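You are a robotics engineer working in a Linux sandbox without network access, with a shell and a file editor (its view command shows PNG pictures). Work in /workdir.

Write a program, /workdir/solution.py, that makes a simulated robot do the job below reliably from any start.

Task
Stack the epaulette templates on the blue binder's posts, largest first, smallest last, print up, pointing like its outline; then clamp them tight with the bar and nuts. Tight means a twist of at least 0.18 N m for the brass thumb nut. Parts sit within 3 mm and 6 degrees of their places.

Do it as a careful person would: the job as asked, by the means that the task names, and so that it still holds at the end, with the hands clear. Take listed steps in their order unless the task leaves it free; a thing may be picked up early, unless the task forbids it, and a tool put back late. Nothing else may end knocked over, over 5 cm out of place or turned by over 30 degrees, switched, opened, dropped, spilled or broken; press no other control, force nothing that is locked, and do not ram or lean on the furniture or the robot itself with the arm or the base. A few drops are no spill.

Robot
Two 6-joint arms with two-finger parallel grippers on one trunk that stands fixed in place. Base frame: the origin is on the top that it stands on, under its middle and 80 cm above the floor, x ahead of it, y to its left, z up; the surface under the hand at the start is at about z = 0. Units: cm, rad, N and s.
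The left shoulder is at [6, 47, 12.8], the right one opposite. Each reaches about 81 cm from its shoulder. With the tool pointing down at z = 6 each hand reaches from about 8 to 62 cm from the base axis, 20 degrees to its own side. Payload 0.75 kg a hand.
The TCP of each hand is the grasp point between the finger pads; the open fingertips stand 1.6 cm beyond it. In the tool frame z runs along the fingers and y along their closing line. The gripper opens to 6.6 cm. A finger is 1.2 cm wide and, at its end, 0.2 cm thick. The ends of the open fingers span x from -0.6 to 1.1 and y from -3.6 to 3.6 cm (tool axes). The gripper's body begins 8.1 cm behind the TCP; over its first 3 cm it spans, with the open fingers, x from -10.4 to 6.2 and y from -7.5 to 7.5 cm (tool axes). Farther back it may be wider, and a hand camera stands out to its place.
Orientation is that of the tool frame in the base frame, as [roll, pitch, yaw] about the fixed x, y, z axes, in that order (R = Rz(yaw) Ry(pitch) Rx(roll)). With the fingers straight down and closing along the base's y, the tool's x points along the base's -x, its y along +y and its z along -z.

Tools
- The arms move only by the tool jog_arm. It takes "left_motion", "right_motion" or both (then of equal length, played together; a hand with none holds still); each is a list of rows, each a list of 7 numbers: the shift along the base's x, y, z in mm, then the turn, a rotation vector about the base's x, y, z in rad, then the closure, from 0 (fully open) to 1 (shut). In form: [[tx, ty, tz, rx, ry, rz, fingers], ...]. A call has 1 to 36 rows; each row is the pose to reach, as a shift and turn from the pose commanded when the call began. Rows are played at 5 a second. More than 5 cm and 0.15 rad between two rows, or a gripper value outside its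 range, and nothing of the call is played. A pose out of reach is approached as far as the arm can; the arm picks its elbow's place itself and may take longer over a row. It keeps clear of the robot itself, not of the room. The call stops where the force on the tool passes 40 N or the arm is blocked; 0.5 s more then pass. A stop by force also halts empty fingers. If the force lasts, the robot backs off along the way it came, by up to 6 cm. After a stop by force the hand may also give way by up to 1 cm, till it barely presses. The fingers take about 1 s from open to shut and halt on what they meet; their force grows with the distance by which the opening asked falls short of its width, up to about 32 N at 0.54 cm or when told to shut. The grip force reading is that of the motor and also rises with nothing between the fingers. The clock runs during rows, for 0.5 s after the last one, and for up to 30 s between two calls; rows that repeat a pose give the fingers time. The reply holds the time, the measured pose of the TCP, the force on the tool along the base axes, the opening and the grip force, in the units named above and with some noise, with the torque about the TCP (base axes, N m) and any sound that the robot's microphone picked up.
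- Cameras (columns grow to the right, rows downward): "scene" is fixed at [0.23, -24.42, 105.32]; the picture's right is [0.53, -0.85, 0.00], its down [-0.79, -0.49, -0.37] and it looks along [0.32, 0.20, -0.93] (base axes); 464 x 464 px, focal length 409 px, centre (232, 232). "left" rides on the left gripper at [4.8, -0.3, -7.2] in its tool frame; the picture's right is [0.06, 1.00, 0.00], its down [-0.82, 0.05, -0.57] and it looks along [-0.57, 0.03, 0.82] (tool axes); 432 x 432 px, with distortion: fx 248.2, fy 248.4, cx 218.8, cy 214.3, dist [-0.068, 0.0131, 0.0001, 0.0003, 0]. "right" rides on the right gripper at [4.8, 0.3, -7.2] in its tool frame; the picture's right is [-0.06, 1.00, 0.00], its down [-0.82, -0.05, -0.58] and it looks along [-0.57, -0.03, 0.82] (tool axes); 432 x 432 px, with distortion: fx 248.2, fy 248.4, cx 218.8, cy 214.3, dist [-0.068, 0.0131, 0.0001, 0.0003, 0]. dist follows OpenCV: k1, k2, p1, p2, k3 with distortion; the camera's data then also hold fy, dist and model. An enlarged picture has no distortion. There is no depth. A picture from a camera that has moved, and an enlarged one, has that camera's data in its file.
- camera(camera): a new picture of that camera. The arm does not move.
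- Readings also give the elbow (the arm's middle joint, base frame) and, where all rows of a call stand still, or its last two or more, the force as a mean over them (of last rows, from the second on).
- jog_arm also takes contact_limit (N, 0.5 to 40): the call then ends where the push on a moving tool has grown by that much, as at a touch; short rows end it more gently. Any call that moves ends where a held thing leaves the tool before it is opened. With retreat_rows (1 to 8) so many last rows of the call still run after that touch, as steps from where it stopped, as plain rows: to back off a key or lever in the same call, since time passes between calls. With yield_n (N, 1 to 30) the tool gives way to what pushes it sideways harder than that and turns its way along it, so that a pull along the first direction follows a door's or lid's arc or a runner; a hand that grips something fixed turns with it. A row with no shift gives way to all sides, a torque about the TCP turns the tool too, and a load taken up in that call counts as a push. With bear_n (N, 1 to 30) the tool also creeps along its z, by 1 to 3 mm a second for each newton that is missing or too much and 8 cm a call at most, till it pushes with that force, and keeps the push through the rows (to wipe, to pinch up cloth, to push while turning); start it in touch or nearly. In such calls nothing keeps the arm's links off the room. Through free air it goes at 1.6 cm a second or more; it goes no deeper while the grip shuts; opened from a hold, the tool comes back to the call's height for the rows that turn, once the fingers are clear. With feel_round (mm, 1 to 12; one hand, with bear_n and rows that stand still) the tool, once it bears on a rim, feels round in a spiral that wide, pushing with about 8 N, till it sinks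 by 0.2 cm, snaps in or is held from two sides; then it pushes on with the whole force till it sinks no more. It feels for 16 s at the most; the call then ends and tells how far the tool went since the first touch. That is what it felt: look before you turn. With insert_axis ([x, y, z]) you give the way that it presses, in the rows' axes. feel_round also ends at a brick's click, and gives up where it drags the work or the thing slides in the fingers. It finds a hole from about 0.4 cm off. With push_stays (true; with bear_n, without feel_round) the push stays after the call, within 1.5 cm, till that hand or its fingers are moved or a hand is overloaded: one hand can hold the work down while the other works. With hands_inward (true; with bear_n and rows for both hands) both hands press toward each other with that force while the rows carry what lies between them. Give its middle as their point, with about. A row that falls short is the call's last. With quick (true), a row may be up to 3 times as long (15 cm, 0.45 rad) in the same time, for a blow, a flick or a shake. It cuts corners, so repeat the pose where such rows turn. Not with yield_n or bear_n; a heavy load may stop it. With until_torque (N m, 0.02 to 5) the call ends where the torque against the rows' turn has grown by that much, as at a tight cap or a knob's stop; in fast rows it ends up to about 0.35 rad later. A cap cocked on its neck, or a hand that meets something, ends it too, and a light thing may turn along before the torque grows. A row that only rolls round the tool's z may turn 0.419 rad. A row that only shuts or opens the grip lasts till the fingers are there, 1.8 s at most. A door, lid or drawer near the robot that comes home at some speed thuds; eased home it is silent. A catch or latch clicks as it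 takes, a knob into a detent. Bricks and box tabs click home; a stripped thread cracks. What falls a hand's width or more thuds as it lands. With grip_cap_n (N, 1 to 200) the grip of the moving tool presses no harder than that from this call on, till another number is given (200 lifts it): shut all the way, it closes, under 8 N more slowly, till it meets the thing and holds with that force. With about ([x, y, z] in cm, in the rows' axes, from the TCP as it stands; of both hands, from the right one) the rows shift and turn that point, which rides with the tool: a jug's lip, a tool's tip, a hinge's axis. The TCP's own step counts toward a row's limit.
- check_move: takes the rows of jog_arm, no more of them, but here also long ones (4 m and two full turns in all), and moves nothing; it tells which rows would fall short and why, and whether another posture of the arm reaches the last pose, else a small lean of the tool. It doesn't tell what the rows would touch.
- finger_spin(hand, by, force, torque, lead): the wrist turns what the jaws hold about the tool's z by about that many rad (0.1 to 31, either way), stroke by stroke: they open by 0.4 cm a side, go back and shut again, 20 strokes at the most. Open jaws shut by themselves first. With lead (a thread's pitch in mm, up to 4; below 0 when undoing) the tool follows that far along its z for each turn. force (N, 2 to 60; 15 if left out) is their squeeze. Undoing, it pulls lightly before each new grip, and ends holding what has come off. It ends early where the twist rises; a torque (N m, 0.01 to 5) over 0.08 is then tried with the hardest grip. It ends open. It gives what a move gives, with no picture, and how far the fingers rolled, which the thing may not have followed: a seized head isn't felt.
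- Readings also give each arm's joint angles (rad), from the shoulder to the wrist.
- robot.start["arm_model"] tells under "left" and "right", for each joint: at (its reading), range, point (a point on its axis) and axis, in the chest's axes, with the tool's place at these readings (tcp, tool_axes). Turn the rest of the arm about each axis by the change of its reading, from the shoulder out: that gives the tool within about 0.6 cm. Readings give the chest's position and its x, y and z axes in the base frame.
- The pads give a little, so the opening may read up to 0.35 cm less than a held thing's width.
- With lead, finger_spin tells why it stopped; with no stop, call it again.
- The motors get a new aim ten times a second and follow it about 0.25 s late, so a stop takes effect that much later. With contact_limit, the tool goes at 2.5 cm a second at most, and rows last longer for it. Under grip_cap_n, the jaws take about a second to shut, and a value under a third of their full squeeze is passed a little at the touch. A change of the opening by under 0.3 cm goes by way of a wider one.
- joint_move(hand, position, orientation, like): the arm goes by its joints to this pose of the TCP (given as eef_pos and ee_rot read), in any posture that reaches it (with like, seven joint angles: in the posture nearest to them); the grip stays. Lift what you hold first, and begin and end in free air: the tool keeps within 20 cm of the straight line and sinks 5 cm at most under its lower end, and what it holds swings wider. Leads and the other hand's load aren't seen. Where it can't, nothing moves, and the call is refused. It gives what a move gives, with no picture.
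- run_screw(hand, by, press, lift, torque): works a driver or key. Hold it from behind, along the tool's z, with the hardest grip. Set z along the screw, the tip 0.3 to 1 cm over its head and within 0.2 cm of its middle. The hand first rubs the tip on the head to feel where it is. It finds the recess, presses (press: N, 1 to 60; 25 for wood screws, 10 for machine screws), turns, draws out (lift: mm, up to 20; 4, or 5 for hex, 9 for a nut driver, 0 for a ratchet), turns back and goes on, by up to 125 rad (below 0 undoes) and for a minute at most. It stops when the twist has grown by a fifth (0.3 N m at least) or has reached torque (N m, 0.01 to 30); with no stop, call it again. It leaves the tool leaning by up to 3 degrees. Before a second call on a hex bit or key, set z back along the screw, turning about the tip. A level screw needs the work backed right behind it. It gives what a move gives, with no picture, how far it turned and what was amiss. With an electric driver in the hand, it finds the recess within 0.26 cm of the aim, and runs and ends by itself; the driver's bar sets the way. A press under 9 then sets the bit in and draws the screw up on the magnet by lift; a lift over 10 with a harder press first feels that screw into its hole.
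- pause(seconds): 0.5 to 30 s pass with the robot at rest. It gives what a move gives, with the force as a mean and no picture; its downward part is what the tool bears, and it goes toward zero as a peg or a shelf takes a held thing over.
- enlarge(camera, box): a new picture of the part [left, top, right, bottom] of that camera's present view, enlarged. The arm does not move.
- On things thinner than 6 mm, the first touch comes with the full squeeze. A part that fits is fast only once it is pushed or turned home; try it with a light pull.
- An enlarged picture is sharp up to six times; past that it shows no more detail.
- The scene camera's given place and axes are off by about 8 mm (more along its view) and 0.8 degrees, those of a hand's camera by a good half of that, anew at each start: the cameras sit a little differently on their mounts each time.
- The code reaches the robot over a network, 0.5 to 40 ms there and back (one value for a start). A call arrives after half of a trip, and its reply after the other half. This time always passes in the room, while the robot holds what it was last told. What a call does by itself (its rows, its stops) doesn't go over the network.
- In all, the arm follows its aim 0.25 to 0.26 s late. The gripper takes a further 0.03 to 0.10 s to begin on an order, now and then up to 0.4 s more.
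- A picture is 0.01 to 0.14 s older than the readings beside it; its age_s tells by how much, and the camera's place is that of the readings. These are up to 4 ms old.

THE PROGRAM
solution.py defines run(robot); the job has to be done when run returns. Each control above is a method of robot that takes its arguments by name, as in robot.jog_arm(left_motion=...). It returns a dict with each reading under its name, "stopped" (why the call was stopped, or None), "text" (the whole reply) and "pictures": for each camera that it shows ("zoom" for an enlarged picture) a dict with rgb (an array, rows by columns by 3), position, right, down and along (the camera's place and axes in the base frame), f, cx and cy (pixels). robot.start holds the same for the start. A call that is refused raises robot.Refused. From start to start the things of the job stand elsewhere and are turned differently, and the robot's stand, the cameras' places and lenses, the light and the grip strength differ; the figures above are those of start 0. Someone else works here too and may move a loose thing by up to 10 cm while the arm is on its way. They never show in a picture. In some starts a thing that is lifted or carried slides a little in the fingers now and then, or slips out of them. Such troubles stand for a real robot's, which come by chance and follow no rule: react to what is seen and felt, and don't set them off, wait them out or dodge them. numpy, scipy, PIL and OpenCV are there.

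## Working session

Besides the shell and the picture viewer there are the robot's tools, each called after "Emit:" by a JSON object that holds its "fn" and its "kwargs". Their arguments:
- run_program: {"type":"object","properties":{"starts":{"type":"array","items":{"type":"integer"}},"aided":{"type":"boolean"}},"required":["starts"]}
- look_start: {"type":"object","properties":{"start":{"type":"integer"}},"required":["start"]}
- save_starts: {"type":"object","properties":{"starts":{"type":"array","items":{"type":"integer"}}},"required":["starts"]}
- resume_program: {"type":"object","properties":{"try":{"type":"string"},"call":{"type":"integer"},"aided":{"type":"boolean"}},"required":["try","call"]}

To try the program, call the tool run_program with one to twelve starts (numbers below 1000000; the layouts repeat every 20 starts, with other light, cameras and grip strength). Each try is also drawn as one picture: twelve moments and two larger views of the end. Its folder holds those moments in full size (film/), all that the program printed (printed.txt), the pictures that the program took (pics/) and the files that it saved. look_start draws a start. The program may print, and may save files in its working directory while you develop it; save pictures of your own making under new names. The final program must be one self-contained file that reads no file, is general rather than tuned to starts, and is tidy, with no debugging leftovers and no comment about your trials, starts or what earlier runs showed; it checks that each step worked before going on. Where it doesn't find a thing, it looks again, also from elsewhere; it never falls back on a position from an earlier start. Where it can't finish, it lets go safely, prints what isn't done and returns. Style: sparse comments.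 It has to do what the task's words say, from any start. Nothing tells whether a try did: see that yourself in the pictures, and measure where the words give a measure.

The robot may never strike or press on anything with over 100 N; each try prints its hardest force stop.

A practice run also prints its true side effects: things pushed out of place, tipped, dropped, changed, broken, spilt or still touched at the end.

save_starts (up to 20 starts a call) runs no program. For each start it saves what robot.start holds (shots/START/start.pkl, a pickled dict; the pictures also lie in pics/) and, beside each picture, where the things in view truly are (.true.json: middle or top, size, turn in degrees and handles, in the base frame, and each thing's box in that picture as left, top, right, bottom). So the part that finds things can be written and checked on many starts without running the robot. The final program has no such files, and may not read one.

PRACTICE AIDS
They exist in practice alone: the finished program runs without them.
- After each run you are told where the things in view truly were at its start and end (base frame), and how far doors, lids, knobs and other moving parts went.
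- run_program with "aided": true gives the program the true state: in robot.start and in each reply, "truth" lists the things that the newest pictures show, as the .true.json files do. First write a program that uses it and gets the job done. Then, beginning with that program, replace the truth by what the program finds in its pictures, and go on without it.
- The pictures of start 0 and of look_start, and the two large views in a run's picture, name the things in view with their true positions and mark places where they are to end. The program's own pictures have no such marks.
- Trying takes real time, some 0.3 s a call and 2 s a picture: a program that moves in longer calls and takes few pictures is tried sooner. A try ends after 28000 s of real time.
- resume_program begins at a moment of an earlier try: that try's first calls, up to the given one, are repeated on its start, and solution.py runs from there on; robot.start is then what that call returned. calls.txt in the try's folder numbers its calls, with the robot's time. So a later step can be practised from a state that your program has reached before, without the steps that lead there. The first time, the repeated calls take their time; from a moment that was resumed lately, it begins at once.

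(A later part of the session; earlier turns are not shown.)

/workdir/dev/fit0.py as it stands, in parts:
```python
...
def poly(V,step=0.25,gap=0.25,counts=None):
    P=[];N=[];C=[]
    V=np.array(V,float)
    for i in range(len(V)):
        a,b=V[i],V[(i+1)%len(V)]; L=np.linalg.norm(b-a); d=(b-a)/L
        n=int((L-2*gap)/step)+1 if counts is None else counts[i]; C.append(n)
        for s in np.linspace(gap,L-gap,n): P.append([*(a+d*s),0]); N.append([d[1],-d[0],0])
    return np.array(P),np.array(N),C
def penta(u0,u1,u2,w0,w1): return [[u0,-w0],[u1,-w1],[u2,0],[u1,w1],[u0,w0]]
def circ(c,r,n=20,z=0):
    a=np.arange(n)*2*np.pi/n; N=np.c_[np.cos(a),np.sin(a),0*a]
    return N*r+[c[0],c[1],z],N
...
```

Emit:
{"fn": "run_program", "kwargs": {"starts": [1,4,12,14,6], "aided": true}}

```text
start 1: the program ran to its end; ended at 105 s after 75 calls; force stops 0; side effects: none; picture: runs/006_start1/film.png
truly, at the start (base frame, cm): epaulette template middle [31.5, 25.8, 1.9], turned -90.0 degrees; epaulette template middle [23.5, -17.8, 1.9], turned -90.0 degrees; epaulette template middle [39.5, -17.8, 1.9], turned -90.0 degrees; epaulette template middle [23.5, 25.8, 1.9], turned -90.0 degrees; epaulette template middle [39.5, 25.8, 1.9], turned -90.0 degrees; epaulette template middle [31.5, -17.8, 1.9], turned -90.0 degrees; clamp bar middle [24.0, 4.0, 2.1], turned -90.0 degrees; brass thumb nut middle [52.6, 11.5, 0.7], turned -157.0 degrees; brass thumb nut middle [20.2, -8.3, 1.6], turned -89.0 degrees; template binder middle [34.5, 4.0, 3.9], turned -90.0 degrees; template board middle [31.5, 4.0, 0.9], turned -90.0 degrees; iron pattern weight middle [24.0, 40.0, 2.4], turned 90.0 degrees; rubber stamp middle [43.0, 41.0, 3.9], turned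 115.0 degrees; iron pattern weight middle [31.5, 44.5, 2.4], turned 90.0 degrees; pencil middle [60.0, 28.0, 0.4], turned 158.0 degrees; tape measure middle [57.4, -29.7, 0.8], its own corners [[62.9, -55.5, 1.2], [50.6, 6.6, 1.6], [50.6, 6.5, 0.0], [62.8, -54.4, 0.0]], 50% lying open
truly, at the end (base frame, cm): epaulette template middle [31.5, 25.8, 1.9], turned -90.0 degrees; epaulette template middle [23.5, -17.8, 1.9], turned -90.0 degrees; epaulette template middle [39.5, -17.8, 1.9], turned -90.0 degrees; epaulette template middle [23.5, 25.8, 1.9], turned -90.0 degrees; epaulette template middle [39.5, 25.8, 1.9], turned -90.0 degrees; epaulette template middle [31.5, -17.8, 1.9], turned -90.0 degrees; clamp bar middle [24.0, 4.0, 2.1], turned -90.0 degrees; brass thumb nut middle [52.6, 11.5, 0.7], turned -157.0 degrees; brass thumb nut middle [20.2, -8.3, 1.6], turned -89.0 degrees; iron pattern weight middle [31.5, 44.5, 2.4], turned 90.0 degrees; iron pattern weight middle [24.0, 40.0, 2.4], turned 90.0 degrees; blank pattern card middle [31.2, -46.5, 0.1], turned 90.0 degrees; pen pot middle [25.0, 54.0, 4.9], turned 90.0 degrees; rubber stamp middle [43.0, 41.0, 3.9], turned 115.0 degrees; ink pad middle [42.0, 52.5, 0.8], turned 90.0 degrees; eraser middle [55.0, 40.0, 0.6], turned 140.0 degrees

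start 4: the program ran to its end; ended at 105 s after 75 calls; force stops 0; side effects: none; picture: runs/006_start4/film.png
truly, at the start (base frame, cm): epaulette template middle [26.5, 25.8, 1.9], turned -90.0 degrees; epaulette template middle [18.5, -17.8, 1.9], turned -90.0 degrees; epaulette template middle [34.5, -17.8, 1.9], turned -90.0 degrees; epaulette template middle [18.5, 25.8, 1.9], turned -90.0 degrees; epaulette template middle [34.5, 25.8, 1.9], turned -90.0 degrees; epaulette template middle [26.5, -17.8, 1.9], turned -90.0 degrees; clamp bar middle [19.0, 4.0, 2.1], turned -90.0 degrees; brass thumb nut middle [37.0, 2.2, 1.6], turned -125.0 degrees; brass thumb nut middle [15.7, -6.2, 1.6], turned -72.0 degrees; waist tab pattern middle [49.5, -47.2, 0.3], turned 90.0 degrees; pocket facing pattern middle [49.2, -47.1, 0.2], turned 90.0 degrees; cuff tab pattern middle [48.5, -47.9, 0.1], turned 90.0 degrees; pocket flap pattern middle [51.0, -42.9, 0.4], turned 90.0 degrees; rubber stamp middle [38.0, 41.0, 3.9], turned 115.0 degrees; blank pattern card middle [26.2, -46.5, 0.1], turned 90.0 degrees; foil wrapped pen middle [55.9, -56.2, 0.5], turned 172.0 degrees
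truly, at the end (base frame, cm): epaulette template middle [26.5, 25.8, 1.9], turned -90.0 degrees; epaulette template middle [18.5, -17.8, 1.9], turned -90.0 degrees; epaulette template middle [34.5, -17.8, 1.9], turned -90.0 degrees; epaulette template middle [18.5, 25.8, 1.9], turned -90.0 degrees; epaulette template middle [34.5, 25.8, 1.9], turned -90.0 degrees; epaulette template middle [26.5, -17.8, 1.9], turned -90.0 degrees; clamp bar middle [19.0, 4.0, 2.1], turned -90.0 degrees; brass thumb nut middle [37.0, 2.2, 1.6], turned -125.0 degrees; brass thumb nut middle [15.7, -6.2, 1.6], turned -72.0 degrees; rubber stamp middle [38.0, 41.0, 3.9], turned 115.0 degrees; iron pattern weight middle [26.5, 44.5, 2.4], turned 90.0 degrees; blank pattern card middle [26.2, -46.5, 0.1], turned 90.0 degrees; iron pattern weight middle [19.0, 40.0, 2.4], turned 90.0 degrees; pen pot middle [20.0, 54.0, 4.9], turned 90.0 degrees; ink pad middle [37.0, 52.5, 0.8], turned 90.0 degrees; eraser middle [50.0, 40.0, 0.6], turned 140.0 degrees

start 12: the program ran to its end; ended at 107 s after 75 calls; force stops 0; side effects: none; picture: runs/006_start12/film.png
truly, at the start (base frame, cm): epaulette template middle [31.5, 20.8, 1.9], turned -90.0 degrees; epaulette template middle [23.5, -22.8, 1.9], turned -90.0 degrees; epaulette template middle [39.5, -22.8, 1.9], turned -90.0 degrees; epaulette template middle [23.5, 20.8, 1.9], turned -90.0 degrees; epaulette template middle [39.5, 20.8, 1.9], turned -90.0 degrees; epaulette template middle [31.5, -22.8, 1.9], turned -90.0 degrees; clamp bar middle [24.0, -1.0, 2.1], turned -90.0 degrees; brass thumb nut middle [26.2, 8.0, 1.6], turned 159.0 degrees; brass thumb nut middle [21.1, -9.2, 1.6], turned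 -40.0 degrees; template binder middle [34.5, -1.0, 3.9], turned -90.0 degrees; template board middle [31.5, -1.0, 0.9], turned -90.0 degrees; iron pattern weight middle [24.0, 35.0, 2.4], turned 90.0 degrees; rubber stamp middle [43.0, 36.0, 3.9], turned 115.0 degrees; iron pattern weight middle [31.5, 39.5, 2.4], turned 90.0 degrees; pencil middle [60.0, 23.0, 0.4], turned 158.0 degrees; eraser middle [55.0, 35.0, 0.6], turned 140.0 degrees
truly, at the end (base frame, cm): epaulette template middle [31.5, 20.8, 1.9], turned -90.0 degrees; epaulette template middle [23.5, -22.8, 1.9], turned -90.0 degrees; epaulette template middle [39.5, -22.8, 1.9], turned -90.0 degrees; epaulette template middle [23.5, 20.8, 1.9], turned -90.0 degrees; epaulette template middle [39.5, 20.8, 1.9], turned -90.0 degrees; epaulette template middle [31.5, -22.8, 1.9], turned -90.0 degrees; clamp bar middle [24.0, -1.0, 2.1], turned -90.0 degrees; brass thumb nut middle [26.2, 8.0, 1.6], turned 159.0 degrees; brass thumb nut middle [21.1, -9.2, 1.6], turned -40.0 degrees; pen pot middle [25.0, 49.0, 4.9], turned 90.0 degrees; iron pattern weight middle [31.5, 39.5, 2.4], turned 90.0 degrees; iron pattern weight middle [24.0, 35.0, 2.4], turned 90.0 degrees; rubber stamp middle [43.0, 36.0, 3.9], turned 115.0 degrees; blank pattern card middle [31.3, -51.5, 0.1], turned 90.0 degrees; ink pad middle [42.0, 47.5, 0.8], turned 90.0 degrees; eraser middle [55.0, 35.0, 0.6], turned 140.0 degrees

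start 14: the program ran to its end; ended at 91 s after 65 calls; force stops 0; side effects: none; picture: runs/006_start14/film.png
truly, at the start (base frame, cm): epaulette template middle [31.5, 35.8, 1.9], turned -90.0 degrees; epaulette template middle [23.5, -7.8, 1.9], turned -90.0 degrees; epaulette template middle [39.5, -7.8, 1.9], turned -90.0 degrees; epaulette template middle [23.5, 35.8, 1.9], turned -90.0 degrees; epaulette template middle [39.5, 35.8, 1.9], turned -90.0 degrees; epaulette template middle [31.5, -7.8, 1.9], turned -90.0 degrees; clamp bar middle [24.0, 14.0, 2.1], turned -90.0 degrees; brass thumb nut middle [26.1, 3.0, 1.6], turned -33.0 degrees; brass thumb nut middle [33.8, 0.7, 1.6], turned 77.0 degrees; template binder middle [34.5, 14.0, 3.9], turned -90.0 degrees; template board middle [31.5, 14.0, 0.9], turned -90.0 degrees; iron pattern weight middle [24.0, 50.0, 2.4], turned 90.0 degrees; rubber stamp middle [43.0, 51.0, 3.9], turned 115.0 degrees; iron pattern weight middle [31.5, 54.5, 2.4], turned 90.0 degrees; pen pot middle [25.0, 64.0, 4.9], turned 90.0 degrees; eraser middle [55.0, 50.0, 0.6], turned 140.0 degrees
truly, at the end (base frame, cm): epaulette template middle [31.5, 35.8, 1.9], turned -90.0 degrees; epaulette template middle [23.5, -7.8, 1.9], turned -90.0 degrees; epaulette template middle [39.5, -7.8, 1.9], turned -90.0 degrees; epaulette template middle [23.5, 35.8, 1.9], turned -90.0 degrees; epaulette template middle [39.5, 35.8, 1.9], turned -90.0 degrees; epaulette template middle [31.5, -7.8, 1.9], turned -90.0 degrees; clamp bar middle [24.0, 14.0, 2.1], turned -90.0 degrees; brass thumb nut middle [26.1, 3.0, 1.6], turned -33.0 degrees; brass thumb nut middle [33.8, 0.7, 1.6], turned 77.0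 degrees; blank pattern card middle [31.2, -36.5, 0.1], turned 90.0 degrees; iron pattern weight middle [24.0, 50.0, 2.4], turned 90.0 degrees; iron pattern weight middle [31.5, 54.5, 2.4], turned 90.0 degrees; rubber stamp middle [43.0, 51.0, 3.9], turned 115.0 degrees; pen pot middle [25.0, 64.0, 4.9], turned 90.0 degrees; cuff tab pattern middle [53.5, -37.9, 0.1], turned 90.0 degrees; pocket facing pattern middle [54.2, -37.1, 0.2], turned 90.0 degrees

start 6: the program ran to its end; ended at 90 s after 65 calls; force stops 0; side effects: none; picture: runs/006_start6/film.png
truly, at the start (base frame, cm): epaulette template middle [31.5, 30.8, 1.9], turned -90.0 degrees; epaulette template middle [23.5, -12.8, 1.9], turned -90.0 degrees; epaulette template middle [39.5, -12.8, 1.9], turned -90.0 degrees; epaulette template middle [23.5, 30.8, 1.9], turned -90.0 degrees; epaulette template middle [39.5, 30.8, 1.9], turned -90.0 degrees; epaulette template middle [31.5, -12.8, 1.9], turned -90.0 degrees; clamp bar middle [24.0, 9.0, 2.1], turned -90.0 degrees; brass thumb nut middle [47.9, 21.5, 0.7], turned 171.0 degrees; brass thumb nut middle [41.6, 16.5, 1.6], turned 73.0 degrees; blank pattern card middle [31.2, -41.5, 0.1], turned 90.0 degrees; cuff tab pattern middle [53.5, -42.9, 0.1], turned 90.0 degrees; waist tab pattern middle [54.5, -42.2, 0.3], turned 90.0 degrees; pocket facing pattern middle [54.2, -42.1, 0.2], turned 90.0 degrees; pocket flap pattern middle [56.0, -37.9, 0.4], turned 90.0 degrees; rubber stamp middle [43.0, 46.0, 3.9], turned 115.0 degrees; foil wrapped pen middle [60.9, -51.2, 0.5], turned 172.0 degrees
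truly, at the end (base frame, cm): epaulette template middle [31.5, 30.8, 1.9], turned -90.0 degrees; epaulette template middle [23.5, -12.8, 1.9], turned -90.0 degrees; epaulette template middle [39.5, -12.8, 1.9], turned -90.0 degrees; epaulette template middle [23.5, 30.8, 1.9], turned -90.0 degrees; epaulette template middle [39.5, 30.8, 1.9], turned -90.0 degrees; epaulette template middle [31.5, -12.8, 1.9], turned -90.0 degrees; clamp bar middle [24.0, 9.0, 2.1], turned -90.0 degrees; brass thumb nut middle [47.9, 21.5, 0.7], turned 171.0 degrees; brass thumb nut middle [41.6, 16.5, 1.6], turned 73.0 degrees; blank pattern card middle [31.2, -41.5, 0.1], turned 90.0 degrees; iron pattern weight middle [24.0, 45.0, 2.4], turned 90.0 degrees; iron pattern weight middle [31.5, 49.5, 2.4], turned 90.0 degrees; rubber stamp middle [43.0, 46.0, 3.9], turned 115.0 degrees; pen pot middle [25.0, 59.0, 4.9], turned 90.0 degrees; ink pad middle [42.0, 57.5, 0.8], turned 90.0 degrees; cuff tab pattern middle [53.5, -42.9, 0.1], turned 90.0 degrees
```

```bash
cd /workdir; ls -l --time-style=full-iso runs/006*/{solution.py,log.pkl} | cut -c30-
```

```text
1871 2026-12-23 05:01:01.913344646 +0000 runs/006_start1/log.pkl
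3341 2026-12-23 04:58:59.047533234 +0000 runs/006_start1/solution.py
1945 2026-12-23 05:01:09.177344952 +0000 runs/006_start12/log.pkl
3341 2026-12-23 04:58:59.560755981 +0000 runs/006_start12/solution.py
8257 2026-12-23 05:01:08.021344903 +0000 runs/006_start14/log.pkl
3341 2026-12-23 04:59:21.334137854 +0000 runs/006_start14/solution.py
9228 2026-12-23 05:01:10.861345023 +0000 runs/006_start4/log.pkl
3341 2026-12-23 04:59:03.431500779 +0000 runs/006_start4/solution.py
6010 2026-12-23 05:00:46.133343980 +0000 runs/006_start6/log.pkl
3341 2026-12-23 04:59:01.594267825 +0000 runs/006_start6/solution.py
```

```bash
cd /workdir; cat > /tmp/a.py <<'E'
import sys; sys.path.insert(0,'/workdir/dev')
from base import *; from fit0 import *
Rb=Rot.from_euler('z',-90,degrees=True).as_matrix()
T=[(0,21.8),(-8,-21.8),(8,-21.8),(-8,21.8),(8,21.8),(0,-21.8)]
def model(k):
    Ln,W=13.8-.6*k,5.5-.3*k
    P,N,C=poly(penta(-Ln/2,Ln/2-1.8,Ln/2,W/2,W/2-.3))
    for u in (-3,3):
        a,b=circ([u,0],.45); P=np.r_[P,a]; N=np.r_[N,-b]
    return P,N
BP,BN,_=poly(penta(-7.31,5.47,7.25,3.22,2.91))
for run in sys.argv[1:]:
  L=pickle.load(open(run+'/log.pkl','rb')); B=L[0]['board'][:3]; out=[]
  for i,e in enumerate([e for e in L if e['kind']=='pic']):
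    c=Cam(e['pic']); h=e['cam']
    if abs(e['cmd'][1]-B[1])>10:
        ks=(0,3,4) if h=='left' else (1,2,5); ms=[model(k) for k in ks]
        P=np.vstack([m[0]@Rb.T+B+[*T[k],2.1] for m,k in zip(ms,ks)]); N=np.vstack([m[1]@Rb.T for m in ms]); ridge=False; img=c.rgb[...,1].astype(float)
    else:
        P=BP@Rb.T+B+[3,0,2.1]; N=BN@Rb.T; ridge=True; img=c.rgb[...,0].astype(float)
    O=P.mean(0); P=P-O
    Pc=(P+O-c.p)@c.R; v=(Pc[:,2]>1)&(np.abs(Pc[:,:2]/Pc[:,2:]).max(1)<1.0); P=P[v]; N=N[v]
    best=None
    for dx,dy in ((0,0),(1,0),(-1,0),(0,1),(0,-1),(1,1),(-1,1),(1,-1),(-1,-1)):
        o=fit(c,img,P,N,c.R.T,c.R.T@(O+[dx,dy,0]-c.p),ridge,12,(20,12,6,3,2))
        sc=(np.abs(o[5])<.4).sum()
        if best is None or sc>best[0]: best=(sc,o)
        if sc>.85*len(P): break
    R,t,q,n,ok,res=best[1]; ok2=ok.copy(); ok2[ok]=np.abs(res)<.7
    out.append(dict(e=e,P=P[ok2]+O,q=q[ok2],n=n[ok2],R=R.T,p=O-R.T@t,ridge=ridge,frac=best[0]/len(P)))
    print('%d/%d'%(best[0],len(P)),end=' ')
  print(); pickle.dump((L[0],out),open(run+'/poses.pkl','wb'))
E
(python3 /tmp/a.py runs/006_start{1,4,12} & python3 /tmp/a.py runs/006_start{14,6}; wait)
cat > /tmp/b.py <<'E'
import sys; sys.path.insert(0,'/workdir/dev')
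from base import *; from fit0 import *; from kin import *
import glob
for run in sorted(glob.glob('runs/006*')):
  L0,out=pickle.load(open(run+'/poses.pkl','rb'))
  for h in ('left','right'):
    K=Kin(L0['arm_model'][h]); D=[o for o in out if o['e']['cam']==h and o['e']['tag']=='c' and o['frac']>.55]
    for o in D:
        r=o['e']['read']; c=o['c']=Cam(o['e']['pic']); q=np.array(r[h+'_joint angles'])[J]
        o['pt']=np.array(r[h+'_eef_pos']); o['Rt']=Rot.from_euler('xyz',r[h+'_ee_rot']).as_matrix()
        o['qq']=K.ik(o['pt'],o['Rt'],q); o['J']=K.fk(o['qq'],True)[2]
        o['mt']=o['Rt'].T@(c.p-o['pt'])
    def err(x,o,mode):
        Jm=o['J']; dq=x[:6].copy()
        if mode>=1:
            dq[[1,2,4]]+=x[12:15]*Jm[2,[1,2,4]]/30; dq[3]+=x[15]*Jm[2,3]/30
        p,R=K.fk(o['qq']+dq); p0,R0=K.fk(o['qq']); dR=R@R0.T
        if mode>=2:
            dR=Rot.from_rotvec(x[16:19]).as_matrix()@dR; p=p+x[19:22]
        pc=p-p0+o['pt']+dR@(o['c'].p-o['pt']+o['Rt']@x[6:9]); Rc=dR@o['Rt']@Rot.from_rotvec(x[9:12]).as_matrix()@o['Rt'].T@o['c'].R
        X=o['P'].mean(0); Xs=pc+Rc@o['R'].T@(X-o['p'])
        return np.r_[Xs-X,Rot.from_matrix(Rc@o['R'].T).as_rotvec()*10]
    pri=np.r_[[.07]*6,[.4]*3,[.01]*3,[.03]*4,[.05]*3,[1]*3]
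    for mode in (0,1,2):
        r=least_squares(lambda x:np.r_[np.concatenate([err(x,o,mode) for o in D])/.05,x/pri],np.zeros(22),loss='soft_l1',f_scale=2)
        E=np.array([err(r.x,o,mode) for o in D]); x=r.x
        print(run[-7:],h[0],len(D),mode,'rms mm %.1f deg %.2f'%(np.sqrt((E[:,:3]**2).sum(1).mean())*10,np.degrees(np.sqrt((E[:,3:]**2).sum(1).mean())/10)),np.degrees(x[:6]).round(1),x[6:9].round(2),np.degrees(x[9:12]).round(1),np.degrees(x[12:16]).round(1) if mode else '',*((np.degrees(x[16:19]).round(1),x[19:].round(1)) if mode>1 else ()))
E
python3 /tmp/b.py
```

```text
459/478 361/478 254/330 263/378 366/478 355/375 362/477 125/254 148/148 148/148 148/148 122/148 83/148 109/113 140/148 145/148 127/148 116/148 465/470 378/470 238/308 247/359 306/437 349/363 353/470 115/282 148/148 148/148 148/148 125/148 93/148 
419/478 325/478 247/330 256/384 361/478 328/375 344/478 104/262 148/148 148/148 148/148 121/148 88/148 112/113 136/148 145/148 130/148 121/148 305/470 242/470 213/308 218/342 213/404 227/359 244/470 125/274 148/148 148/148 148/148 123/148 101/148 
319/478 266/478 194/331 220/375 290/477 221/375 236/478 85/259 148/148 148/148 148/148 119/148 87/148 102/112 134/148 144/148 124/148 115/148 374/470 333/470 229/313 259/369 259/412 271/365 285/470 118/287 148/148 148/148 148/148 132/148 95/148 92/97 130/148 144/148 148/148 129/148 
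338/478 233/478 233/333 214/371 293/476 267/375 308/478 107/263 148/148 148/148 148/148 123/148 87/148 103/113 136/148 146/148 128/148 124/148 470/470 371/470 248/308 285/350 335/419 326/361 335/470 163/275 148/148 148/148 148/148 122/148 100/148 96/98 141/148 145/148 120/148 103/148 
420/478 329/478 244/332 258/382 297/469 311/382 323/478 109/253 148/148 148/148 148/148 128/148 85/148 96/113 136/148 145/148 126/148 101/148 307/470 226/470 212/308 220/369 247/432 213/369 239/470 108/293 148/148 148/148 148/148 120/148 102/148 96/98 133/148 144/148 121/148 116/148 
_start1 l 13 0 rms mm 2.0 deg 0.92 [-0.3  0.1  0.   0.7  0.3  1.5] [-0.35 -0.21 -0.19] [ 0.2  0.3 -0. ] 
_start1 l 13 1 rms mm 2.0 deg 0.90 [-0.3  0.  -0.2  0.8  0.4  1.5] [-0.35 -0.21 -0.14] [ 0.2  0.4 -0. ] [ 0.  -0.1 -0.2 -0.5]
_start1 l 13 2 rms mm 2.0 deg 0.89 [-0.3 -0.2  0.   0.8  0.4  1.4] [-0.35 -0.21 -0.21] [ 0.2  0.4 -0. ] [-0.1 -0.  -0.2 -0.3] [ 0.1 -0.   0.1] [ 0.1  0.  -0.1]
_start1 r 14 0 rms mm 1.0 deg 0.42 [-0.9 -0.7  0.7  3.6 -0.7  0.6] [-0.3  -0.24 -0.4 ] [-0.1  0.  -0. ] 
_start1 r 14 1 rms mm 0.8 deg 0.38 [-0.9 -1.6  1.3  3.7 -0.7  0.7] [-0.33 -0.22 -0.2 ] [-0.   0.1 -0. ] [-0.4  0.5 -0.7 -1.3]
_start1 r 14 2 rms mm 0.5 deg 0.19 [-1.   0.1 -0.1  3.3 -0.8  0.2] [-0.33 -0.2  -0.22] [0.1 0.  0. ] [ 0.2 -0.1 -0.2 -0.4] [ 0.3  0.2 -0.3] [-0.4 -0.2  0.3]
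start12 l 14 0 rms mm 4.1 deg 1.91 [-0.   0.7 -0.9 -1.4  1.8  1.4] [-0.36  0.1   0.58] [-0.2 -0.1 -0.1] 
start12 l 14 1 rms mm 4.0 deg 1.90 [-0.   1.8 -1.6 -1.5  1.8  1.4] [-0.34  0.13  0.44] [-0.1 -0.  -0.1] [ 0.5 -0.5  0.2  0.5]
start12 l 14 2 rms mm 4.0 deg 1.85 [ 0.3  0.3 -0.5 -1.4  1.8  1.5] [-0.32  0.14  0.4 ] [-0.1 -0.1 -0.1] [0.  0.1 0.1 0.3] [0.1 0.1 0.2] [ 0.4 -0.  -0.3]
start12 r 12 0 rms mm 0.9 deg 0.35 [-0.7 -0.5  0.6  2.1 -0.9  0.6] [ 0.13  0.64 -0.37] [-0.7  0.2 -0. ] 
start12 r 12 1 rms mm 0.7 deg 0.33 [-0.7 -1.4  1.2  2.2 -0.9  0.7] [ 0.11  0.68 -0.22] [-0.6  0.2 -0. ] [-0.4  0.5 -0.3 -1.1]
start12 r 12 2 rms mm 0.3 deg 0.22 [-0.7  0.  -0.1  2.  -1.   0.6] [ 0.13  0.68 -0.17] [-0.5  0.2 -0.1] [ 0.1 -0.1 -0.1 -0.4] [ 0.1  0.2 -0.1] [-0.3 -0.3  0.2]
start14 l 14 0 rms mm 0.3 deg 0.21 [ 0.5  0.1 -0.1 -1.4  0.   0.3] [ 0.5  -0.12 -0.18] [ 0.1 -0.1 -0. ] 
start14 l 14 1 rms mm 0.3 deg 0.21 [ 0.5  0.1 -0.1 -1.4  0.1  0.3] [ 0.5  -0.12 -0.15] [ 0.1 -0.1 -0. ] [-0.   0.  -0.1 -0.2]
start14 l 14 2 rms mm 0.2 deg 0.14 [ 0.4 -0.   0.  -1.3  0.1  0.2] [ 0.48 -0.11 -0.19] [0.1 0.  0. ] [-0.1  0.  -0.1 -0.2] [ 0.2 -0.1 -0. ] [ 0.  -0.1 -0. ]
start14 r 9 0 rms mm 0.9 deg 0.17 [ 0.8 -0.1 -0.1 -1.1 -0.8 -0.6] [ 0.08 -0.33 -0.09] [ 0.1 -0.1  0. ] 
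start14 r 9 1 rms mm 0.7 deg 0.17 [ 0.8 -0.2 -0.4 -1.  -0.7 -0.6] [ 0.08 -0.33  0.  ] [ 0.2 -0.1  0. ] [ 0.  -0.3  0.2 -1.2]
start14 r 9 2 rms mm 0.2 deg 0.12 [ 0.4  0.7 -0.7 -1.3 -0.7 -0.6] [ 0.08 -0.33  0.  ] [ 0.2 -0.2  0. ] [ 0.2 -0.4  0.2 -0.6] [0.4 0.1 0.2] [-0.4  0.2  0.3]
_start4 l 13 0 rms mm 1.3 deg 0.37 [-1.2  0.2 -0.5  1.7  2.1 -2.8] [0.35 0.2  0.34] [-0.5  0.1  0. ] 
_start4 l 13 1 rms mm 1.1 deg 0.36 [-1.2  0.8 -1.1  1.7  2.2 -2.8] [0.37 0.22 0.34] [-0.4  0.1  0. ] [ 0.3 -0.5 -0.6 -0.1]
_start4 l 13 2 rms mm 0.3 deg 0.22 [-0.5 -0.5  0.2  1.7  1.9 -2.4] [0.4  0.23 0.28] [-0.3  0.   0. ] [-0.2  0.2 -0.5 -0.2] [0.1 0.4 0.2] [ 0.6  0.1 -0.2]
_start4 r 15 0 rms mm 0.8 deg 0.29 [-0.  -0.2  0.4  0.8 -0.5  5.7] [ 0.13  0.34 -0.49] [0.3 0.4 0. ] 
_start4 r 15 1 rms mm 0.5 deg 0.28 [-0.  -1.   1.   0.8 -0.6  5.7] [ 0.12  0.36 -0.37] [0.4 0.4 0. ] [-0.3  0.5 -0.5 -0.4]
_start4 r 15 2 rms mm 0.4 deg 0.22 [-0.3 -0.1  0.2  0.7 -0.7  5.7] [ 0.12  0.38 -0.33] [0.4 0.4 0. ] [-0.1  0.1 -0.4 -0.1] [0.  0.1 0.2] [-0.3 -0.1  0.2]
_start6 l 14 0 rms mm 0.6 deg 0.23 [-1.2  0.1 -0.2  2.9  0.7 -1.9] [ 0.52 -0.39  0.02] [0.1 0.3 0.1] 
_start6 l 14 1 rms mm 0.6 deg 0.23 [-1.2  0.2 -0.3  3.   0.9 -1.9] [ 0.53 -0.38  0.05] [0.1 0.3 0.1] [ 0.1 -0.  -0.5 -0.5]
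_start6 l 14 2 rms mm 0.3 deg 0.18 [-0.9 -0.1 -0.1  3.   0.9 -1.6] [ 0.55 -0.37 -0.04] [0.2 0.2 0.1] [-0.   0.3 -0.1 -0.2] [-0.   0.1 -0.1] [ 0.1  0.1 -0.2]
_start6 r 6 0 rms mm 0.6 deg 0.38 [-0.8 -0.1 -0.3  2.2  0.9  0.4] [-0.12  0.6  -0.19] [ 0.3 -0.1 -0.1] 
_start6 r 6 1 rms mm 0.5 deg 0.35 [-0.8  0.1 -0.   2.4  1.   0.4] [-0.16  0.56 -0.23] [ 0.2 -0.1 -0.1] [ 0.   0.5 -0.1 -0.9]
_start6 r 6 2 rms mm 0.4 deg 0.28 [-0.5 -0.1  0.   1.7  0.8  0.6] [-0.06  0.56 -0.27] [ 0.1 -0.1 -0.1] [-0.   0.4 -0.6 -0.8] [ 0.3  0.7 -0.1] [ 0.1 -0.  -0.1]
```

```bash
cd /workdir
cat > /tmp/b.py <<'E'
import sys; sys.path.insert(0,'/workdir/dev')
from base import *; from fit0 import *; from kin import *
M={('14','left'):([.48,-.11,-.19],[.1,0,0]),('4','left'):([.4,.23,.28],[-.3,0,0]),('4','right'):([.12,.38,-.33],[.4,.4,0]),('12','right'):([.13,.68,-.17],[-.5,.2,-.1]),('6','left'):([.55,-.37,-.04],[.2,.2,.1]),('1','right'):([-.33,-.2,-.22],[.1,0,0])}
ims=[]
for (s,h),(dt,dr) in list(M.items())[:4]:
    L=pickle.load(open(f'runs/006_start{s}/log.pkl','rb'))
    D=[e for e in L if e['kind']=='pic' and e['cam']==h]
    row=[]
    for e in (D[4],D[10],D[12]):
        c=Cam(e['pic']); r=e['read']; pt=np.array(r[h+'_eef_pos']); Rt=Rot.from_euler('xyz',r[h+'_ee_rot']).as_matrix()
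        mt=Rt.T@(c.p-pt)+dt; mR=Rot.from_rotvec(dr,degrees=True).as_matrix()@Rt.T@c.R; w=r[h+'_width']
        K=2.6; im=cv2.resize((255*(c.rgb[130:250,110:330]/255)**.6).astype(np.uint8),None,fx=K,fy=K,interpolation=cv2.INTER_CUBIC)
        for sg in (-1,1):
            for P,col in (([.6,0,1.6],(255,0,0)),([-.6,0,1.6],(0,255,0)),([0,0,0],(0,100,255)),([.6,.2,1.6],(255,255,0))):
                P=np.array(P,float); P[1]=sg*(P[1]+w/2)
                p=(c.px((P-mt)@mR)+.5-[110,130])*K
                cv2.circle(im,tuple(p.astype(int)),2,col,-1)
        row.append(im)
    print(s,h,(Rt.T@(c.p-pt)).round(3),(Rt.T@c.R).round(4).tolist())
    ims.append(np.hstack(row))
cv2.imwrite('/tmp/m.png',np.vstack(ims)[...,::-1])
E
python3 /tmp/b.py
```

```text
14 left [ 4.773 -0.336 -7.16 ] [[0.0604, -0.8183, -0.5716], [0.9982, 0.0482, 0.0365], [-0.0023, -0.5728, 0.8197]]
4 left [ 4.745 -0.302 -7.228] [[0.0589, -0.8165, -0.5743], [0.9983, 0.0487, 0.0331], [0.0009, -0.5753, 0.818]]
4 right [ 4.767  0.409 -7.148] [[-0.0594, -0.8169, -0.5737], [0.9982, -0.0492, -0.0334], [-0.0009, -0.5747, 0.8184]]
12 right [ 4.844  0.213 -7.099] [[-0.0602, -0.8176, -0.5727], [0.9982, -0.0496, -0.034], [-0.0006, -0.5737, 0.8191]]
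```

View /tmp/m.png

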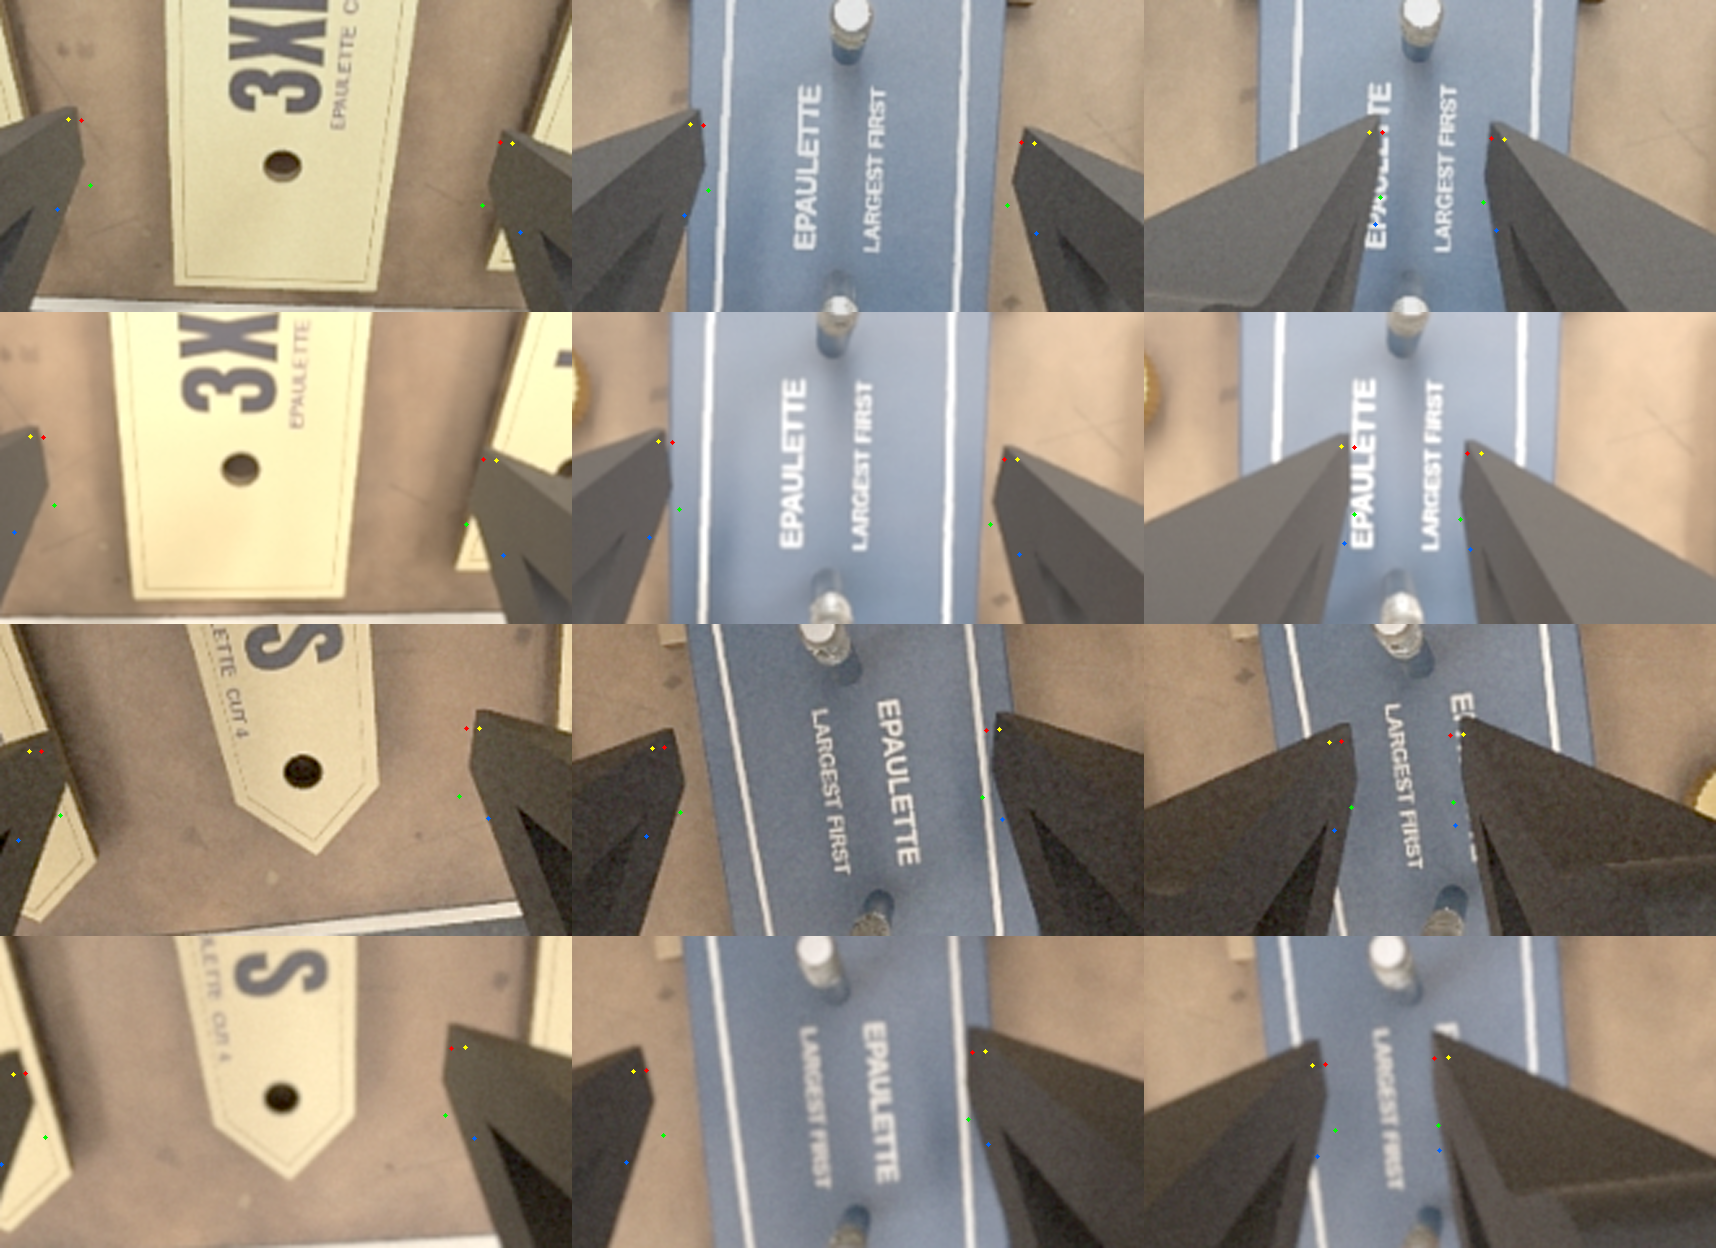

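```bash
cd /workdir; cat > /tmp/c.py <<'E'
import sys; sys.path.insert(0,'/workdir/dev')
from base import *; from fit0 import *; from kin import *
for s,h in (('4','right'),('12','right'),('14','left')):
    L=pickle.load(open(f'runs/006_start{s}/log.pkl','rb')); K=Kin(L[0]['arm_model'][h])
    for e in [e for e in L if e['kind']=='pic' and e['cam']==h][3:13]:
        c=Cam(e['pic']); r=e['read']; pt=np.array(r[h+'_eef_pos']); Rt=Rot.from_euler('xyz',r[h+'_ee_rot']).as_matrix()
        p,R=K.fk(np.array(r[h+'_joint angles'])[J])
        print(s,(Rt.T@(c.p-pt)).round(2),Rot.from_matrix(Rt.T@c.R).as_rotvec(degrees=True).round(2),'fk-read',(p-pt).round(2),Rot.from_matrix(R@Rt.T).as_rotvec(degrees=True).round(2))
M=[]
for s in range(20):
    d=pickle.load(open(f'shots/{s}/start.pkl','rb'))
    for h in ('left','right'):
        c=Cam(d['pictures'][h]); pt=np.array(d[h+'_eef_pos']); Rt=Rot.from_euler('xyz',d[h+'_ee_rot']).as_matrix()
        m=d['arm_model'][h]; P=np.array(m['point']); 
        M.append(np.r_[Rt.T@(c.p-pt),Rot.from_matrix(Rt.T@c.R).as_rotvec(degrees=True),np.array(m['tcp'])+[0,0,12.8]-pt,[np.linalg.norm(P[i]-P[j]) for i,j in ((1,3),(3,5),(5,6))],np.linalg.norm(P[6]-m['tcp'])])
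M=np.array(M)
for i in (0,1): print(M[i::2].mean(0),'\n',M[i::2].std(0))
E
python3 /tmp/c.py
```

```text
4 [ 4.73  0.41 -7.14] [-26.86 -28.44  90.24] fk-read [ 0.05 -0.05  0.03] [ 0.09 -0.06 -0.13]
4 [ 4.77  0.42 -7.11] [-26.98 -28.45  90.18] fk-read [-0.    0.02 -0.05] [-0.03 -0.03  0.03]
4 [ 4.61  0.29 -7.17] [-26.92 -28.54  90.16] fk-read [-0.02  0.01 -0.  ] [-0.02  0.08  0.02]
4 [ 4.75  0.18 -7.12] [-26.86 -28.58  90.13] fk-read [ 0.02 -0.01 -0.02] [ 0.01 -0.03 -0.02]
4 [ 4.62  0.28 -7.12] [-26.91 -28.55  90.13] fk-read [0.01 0.01 0.04] [ 0.01 -0.02  0.02]
4 [ 4.76  0.44 -7.15] [-26.84 -28.51  90.13] fk-read [ 0.01  0.01 -0.01] [0.01 0.06 0.05]
4 [ 4.75  0.42 -7.13] [-26.81 -28.54  90.05] fk-read [0.05 0.01 0.03] [ 0.08 -0.04  0.1 ]
4 [ 4.76  0.43 -7.14] [-26.85 -28.51  90.21] fk-read [0.04 0.03 0.06] [ 0.1   0.07 -0.08]
4 [ 4.76  0.41 -7.15] [-26.86 -28.43  90.14] fk-read [0.07 0.   0.08] [ 0.14 -0.11 -0.01]
4 [ 4.77  0.41 -7.15] [-26.9  -28.47  90.21] fk-read [ 0.05 -0.01  0.08] [ 0.11 -0.03 -0.1 ]
12 [ 4.83  0.23 -7.09] [-26.8  -28.45  90.22] fk-read [-0.04  0.03  0.01] [0.01 0.1  0.03]
12 [ 4.86  0.22 -7.15] [-26.86 -28.49  90.26] fk-read [-0.03  0.02  0.03] [ 0.01  0.04 -0.  ]
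12 [ 4.84  0.4  -7.15] [-27.01 -28.47  90.26] fk-read [-0.    0.01  0.01] [ 0.05  0.01 -0.04]
12 [ 4.62  0.36 -7.15] [-26.86 -28.6   90.22] fk-read [ 0.03  0.01 -0.  ] [-0.06 -0.02 -0.08]
12 [ 4.83  0.36 -7.09] [-26.94 -28.5   90.17] fk-read [0.01 0.02 0.03] [ 0.02 -0.02 -0.01]
12 [ 4.83  0.18 -7.11] [-26.91 -28.46  90.18] fk-read [-0.03  0.03  0.06] [ 0.01 -0.03  0.02]
12 [ 4.84  0.22 -7.09] [-26.79 -28.43  90.22] fk-read [-0.03 -0.02 -0.  ] [0.03 0.05 0.02]
12 [ 4.85  0.22 -7.09] [-26.85 -28.49  90.14] fk-read [0.02 0.02 0.03] [-0.01 -0.06  0.07]
12 [ 4.86  0.21 -7.1 ] [-26.86 -28.44  90.24] fk-read [0.02 0.01 0.03] [-0.01 -0.11 -0.02]
12 [ 4.84  0.21 -7.1 ] [-26.82 -28.43  90.26] fk-read [-0.03 -0.01  0.02] [-0.02  0.06 -0.01]
14 [ 4.78 -0.35 -7.22] [-27.98 -26.28  83.65] fk-read [-0.   -0.05  0.  ] [-0.09  0.02  0.02]
14 [ 4.76 -0.32 -7.24] [-28.08 -26.4   83.67] fk-read [0.01 0.03 0.02] [ 0.06 -0.04 -0.02]
14 [ 4.69 -0.28 -7.26] [-27.89 -26.45  83.63] fk-read [-0.    0.01  0.03] [ 0.    0.   -0.04]
14 [ 4.74 -0.23 -7.24] [-28.12 -26.58  83.67] fk-read [-0.02  0.   -0.  ] [-0.04  0.05  0.05]
14 [ 4.71 -0.34 -7.2 ] [-27.92 -26.48  83.68] fk-read [ 0.   -0.02  0.03] [-0.02 -0.05 -0.1 ]
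14 [ 4.75 -0.33 -7.19] [-28.08 -26.33  83.64] fk-read [-0.    0.03 -0.03] [0.06 0.02 0.02]
14 [ 4.78 -0.31 -7.22] [-28.12 -26.26  83.71] fk-read [-0.02  0.01 -0.03] [0.02 0.2  0.03]
14 [ 4.78 -0.31 -7.22] [-28.09 -26.29  83.67] fk-read [-0.08 -0.04 -0.01] [ 0.02  0.14 -0.07]
14 [ 4.77 -0.31 -7.2 ] [-28.09 -26.4   83.71] fk-read [ 0.01  0.02 -0.02] [ 0.13 -0.   -0.06]
14 [ 4.77 -0.34 -7.16] [-28.06 -26.22  83.66] fk-read [ 0.01  0.01 -0.04] [-0.06  0.08  0.06]
[  4.731  -0.289  -7.202 -28.08  -26.432  83.614   0.002  -0.004  -0.001  30.59   29.999  10.472   9.502] 
 [0.03  0.027 0.018 0.048 0.079 0.066 0.012 0.012 0.012 0.003 0.005 0.    0.   ]
[  4.722   0.232  -7.15  -26.86  -28.539  90.203  -0.001  -0.005   0.004  30.587  29.999  10.473   9.5  ] 
 [0.067 0.069 0.02  0.05  0.072 0.055 0.012 0.009 0.01  0.003 0.004 0.002 0.004]
```

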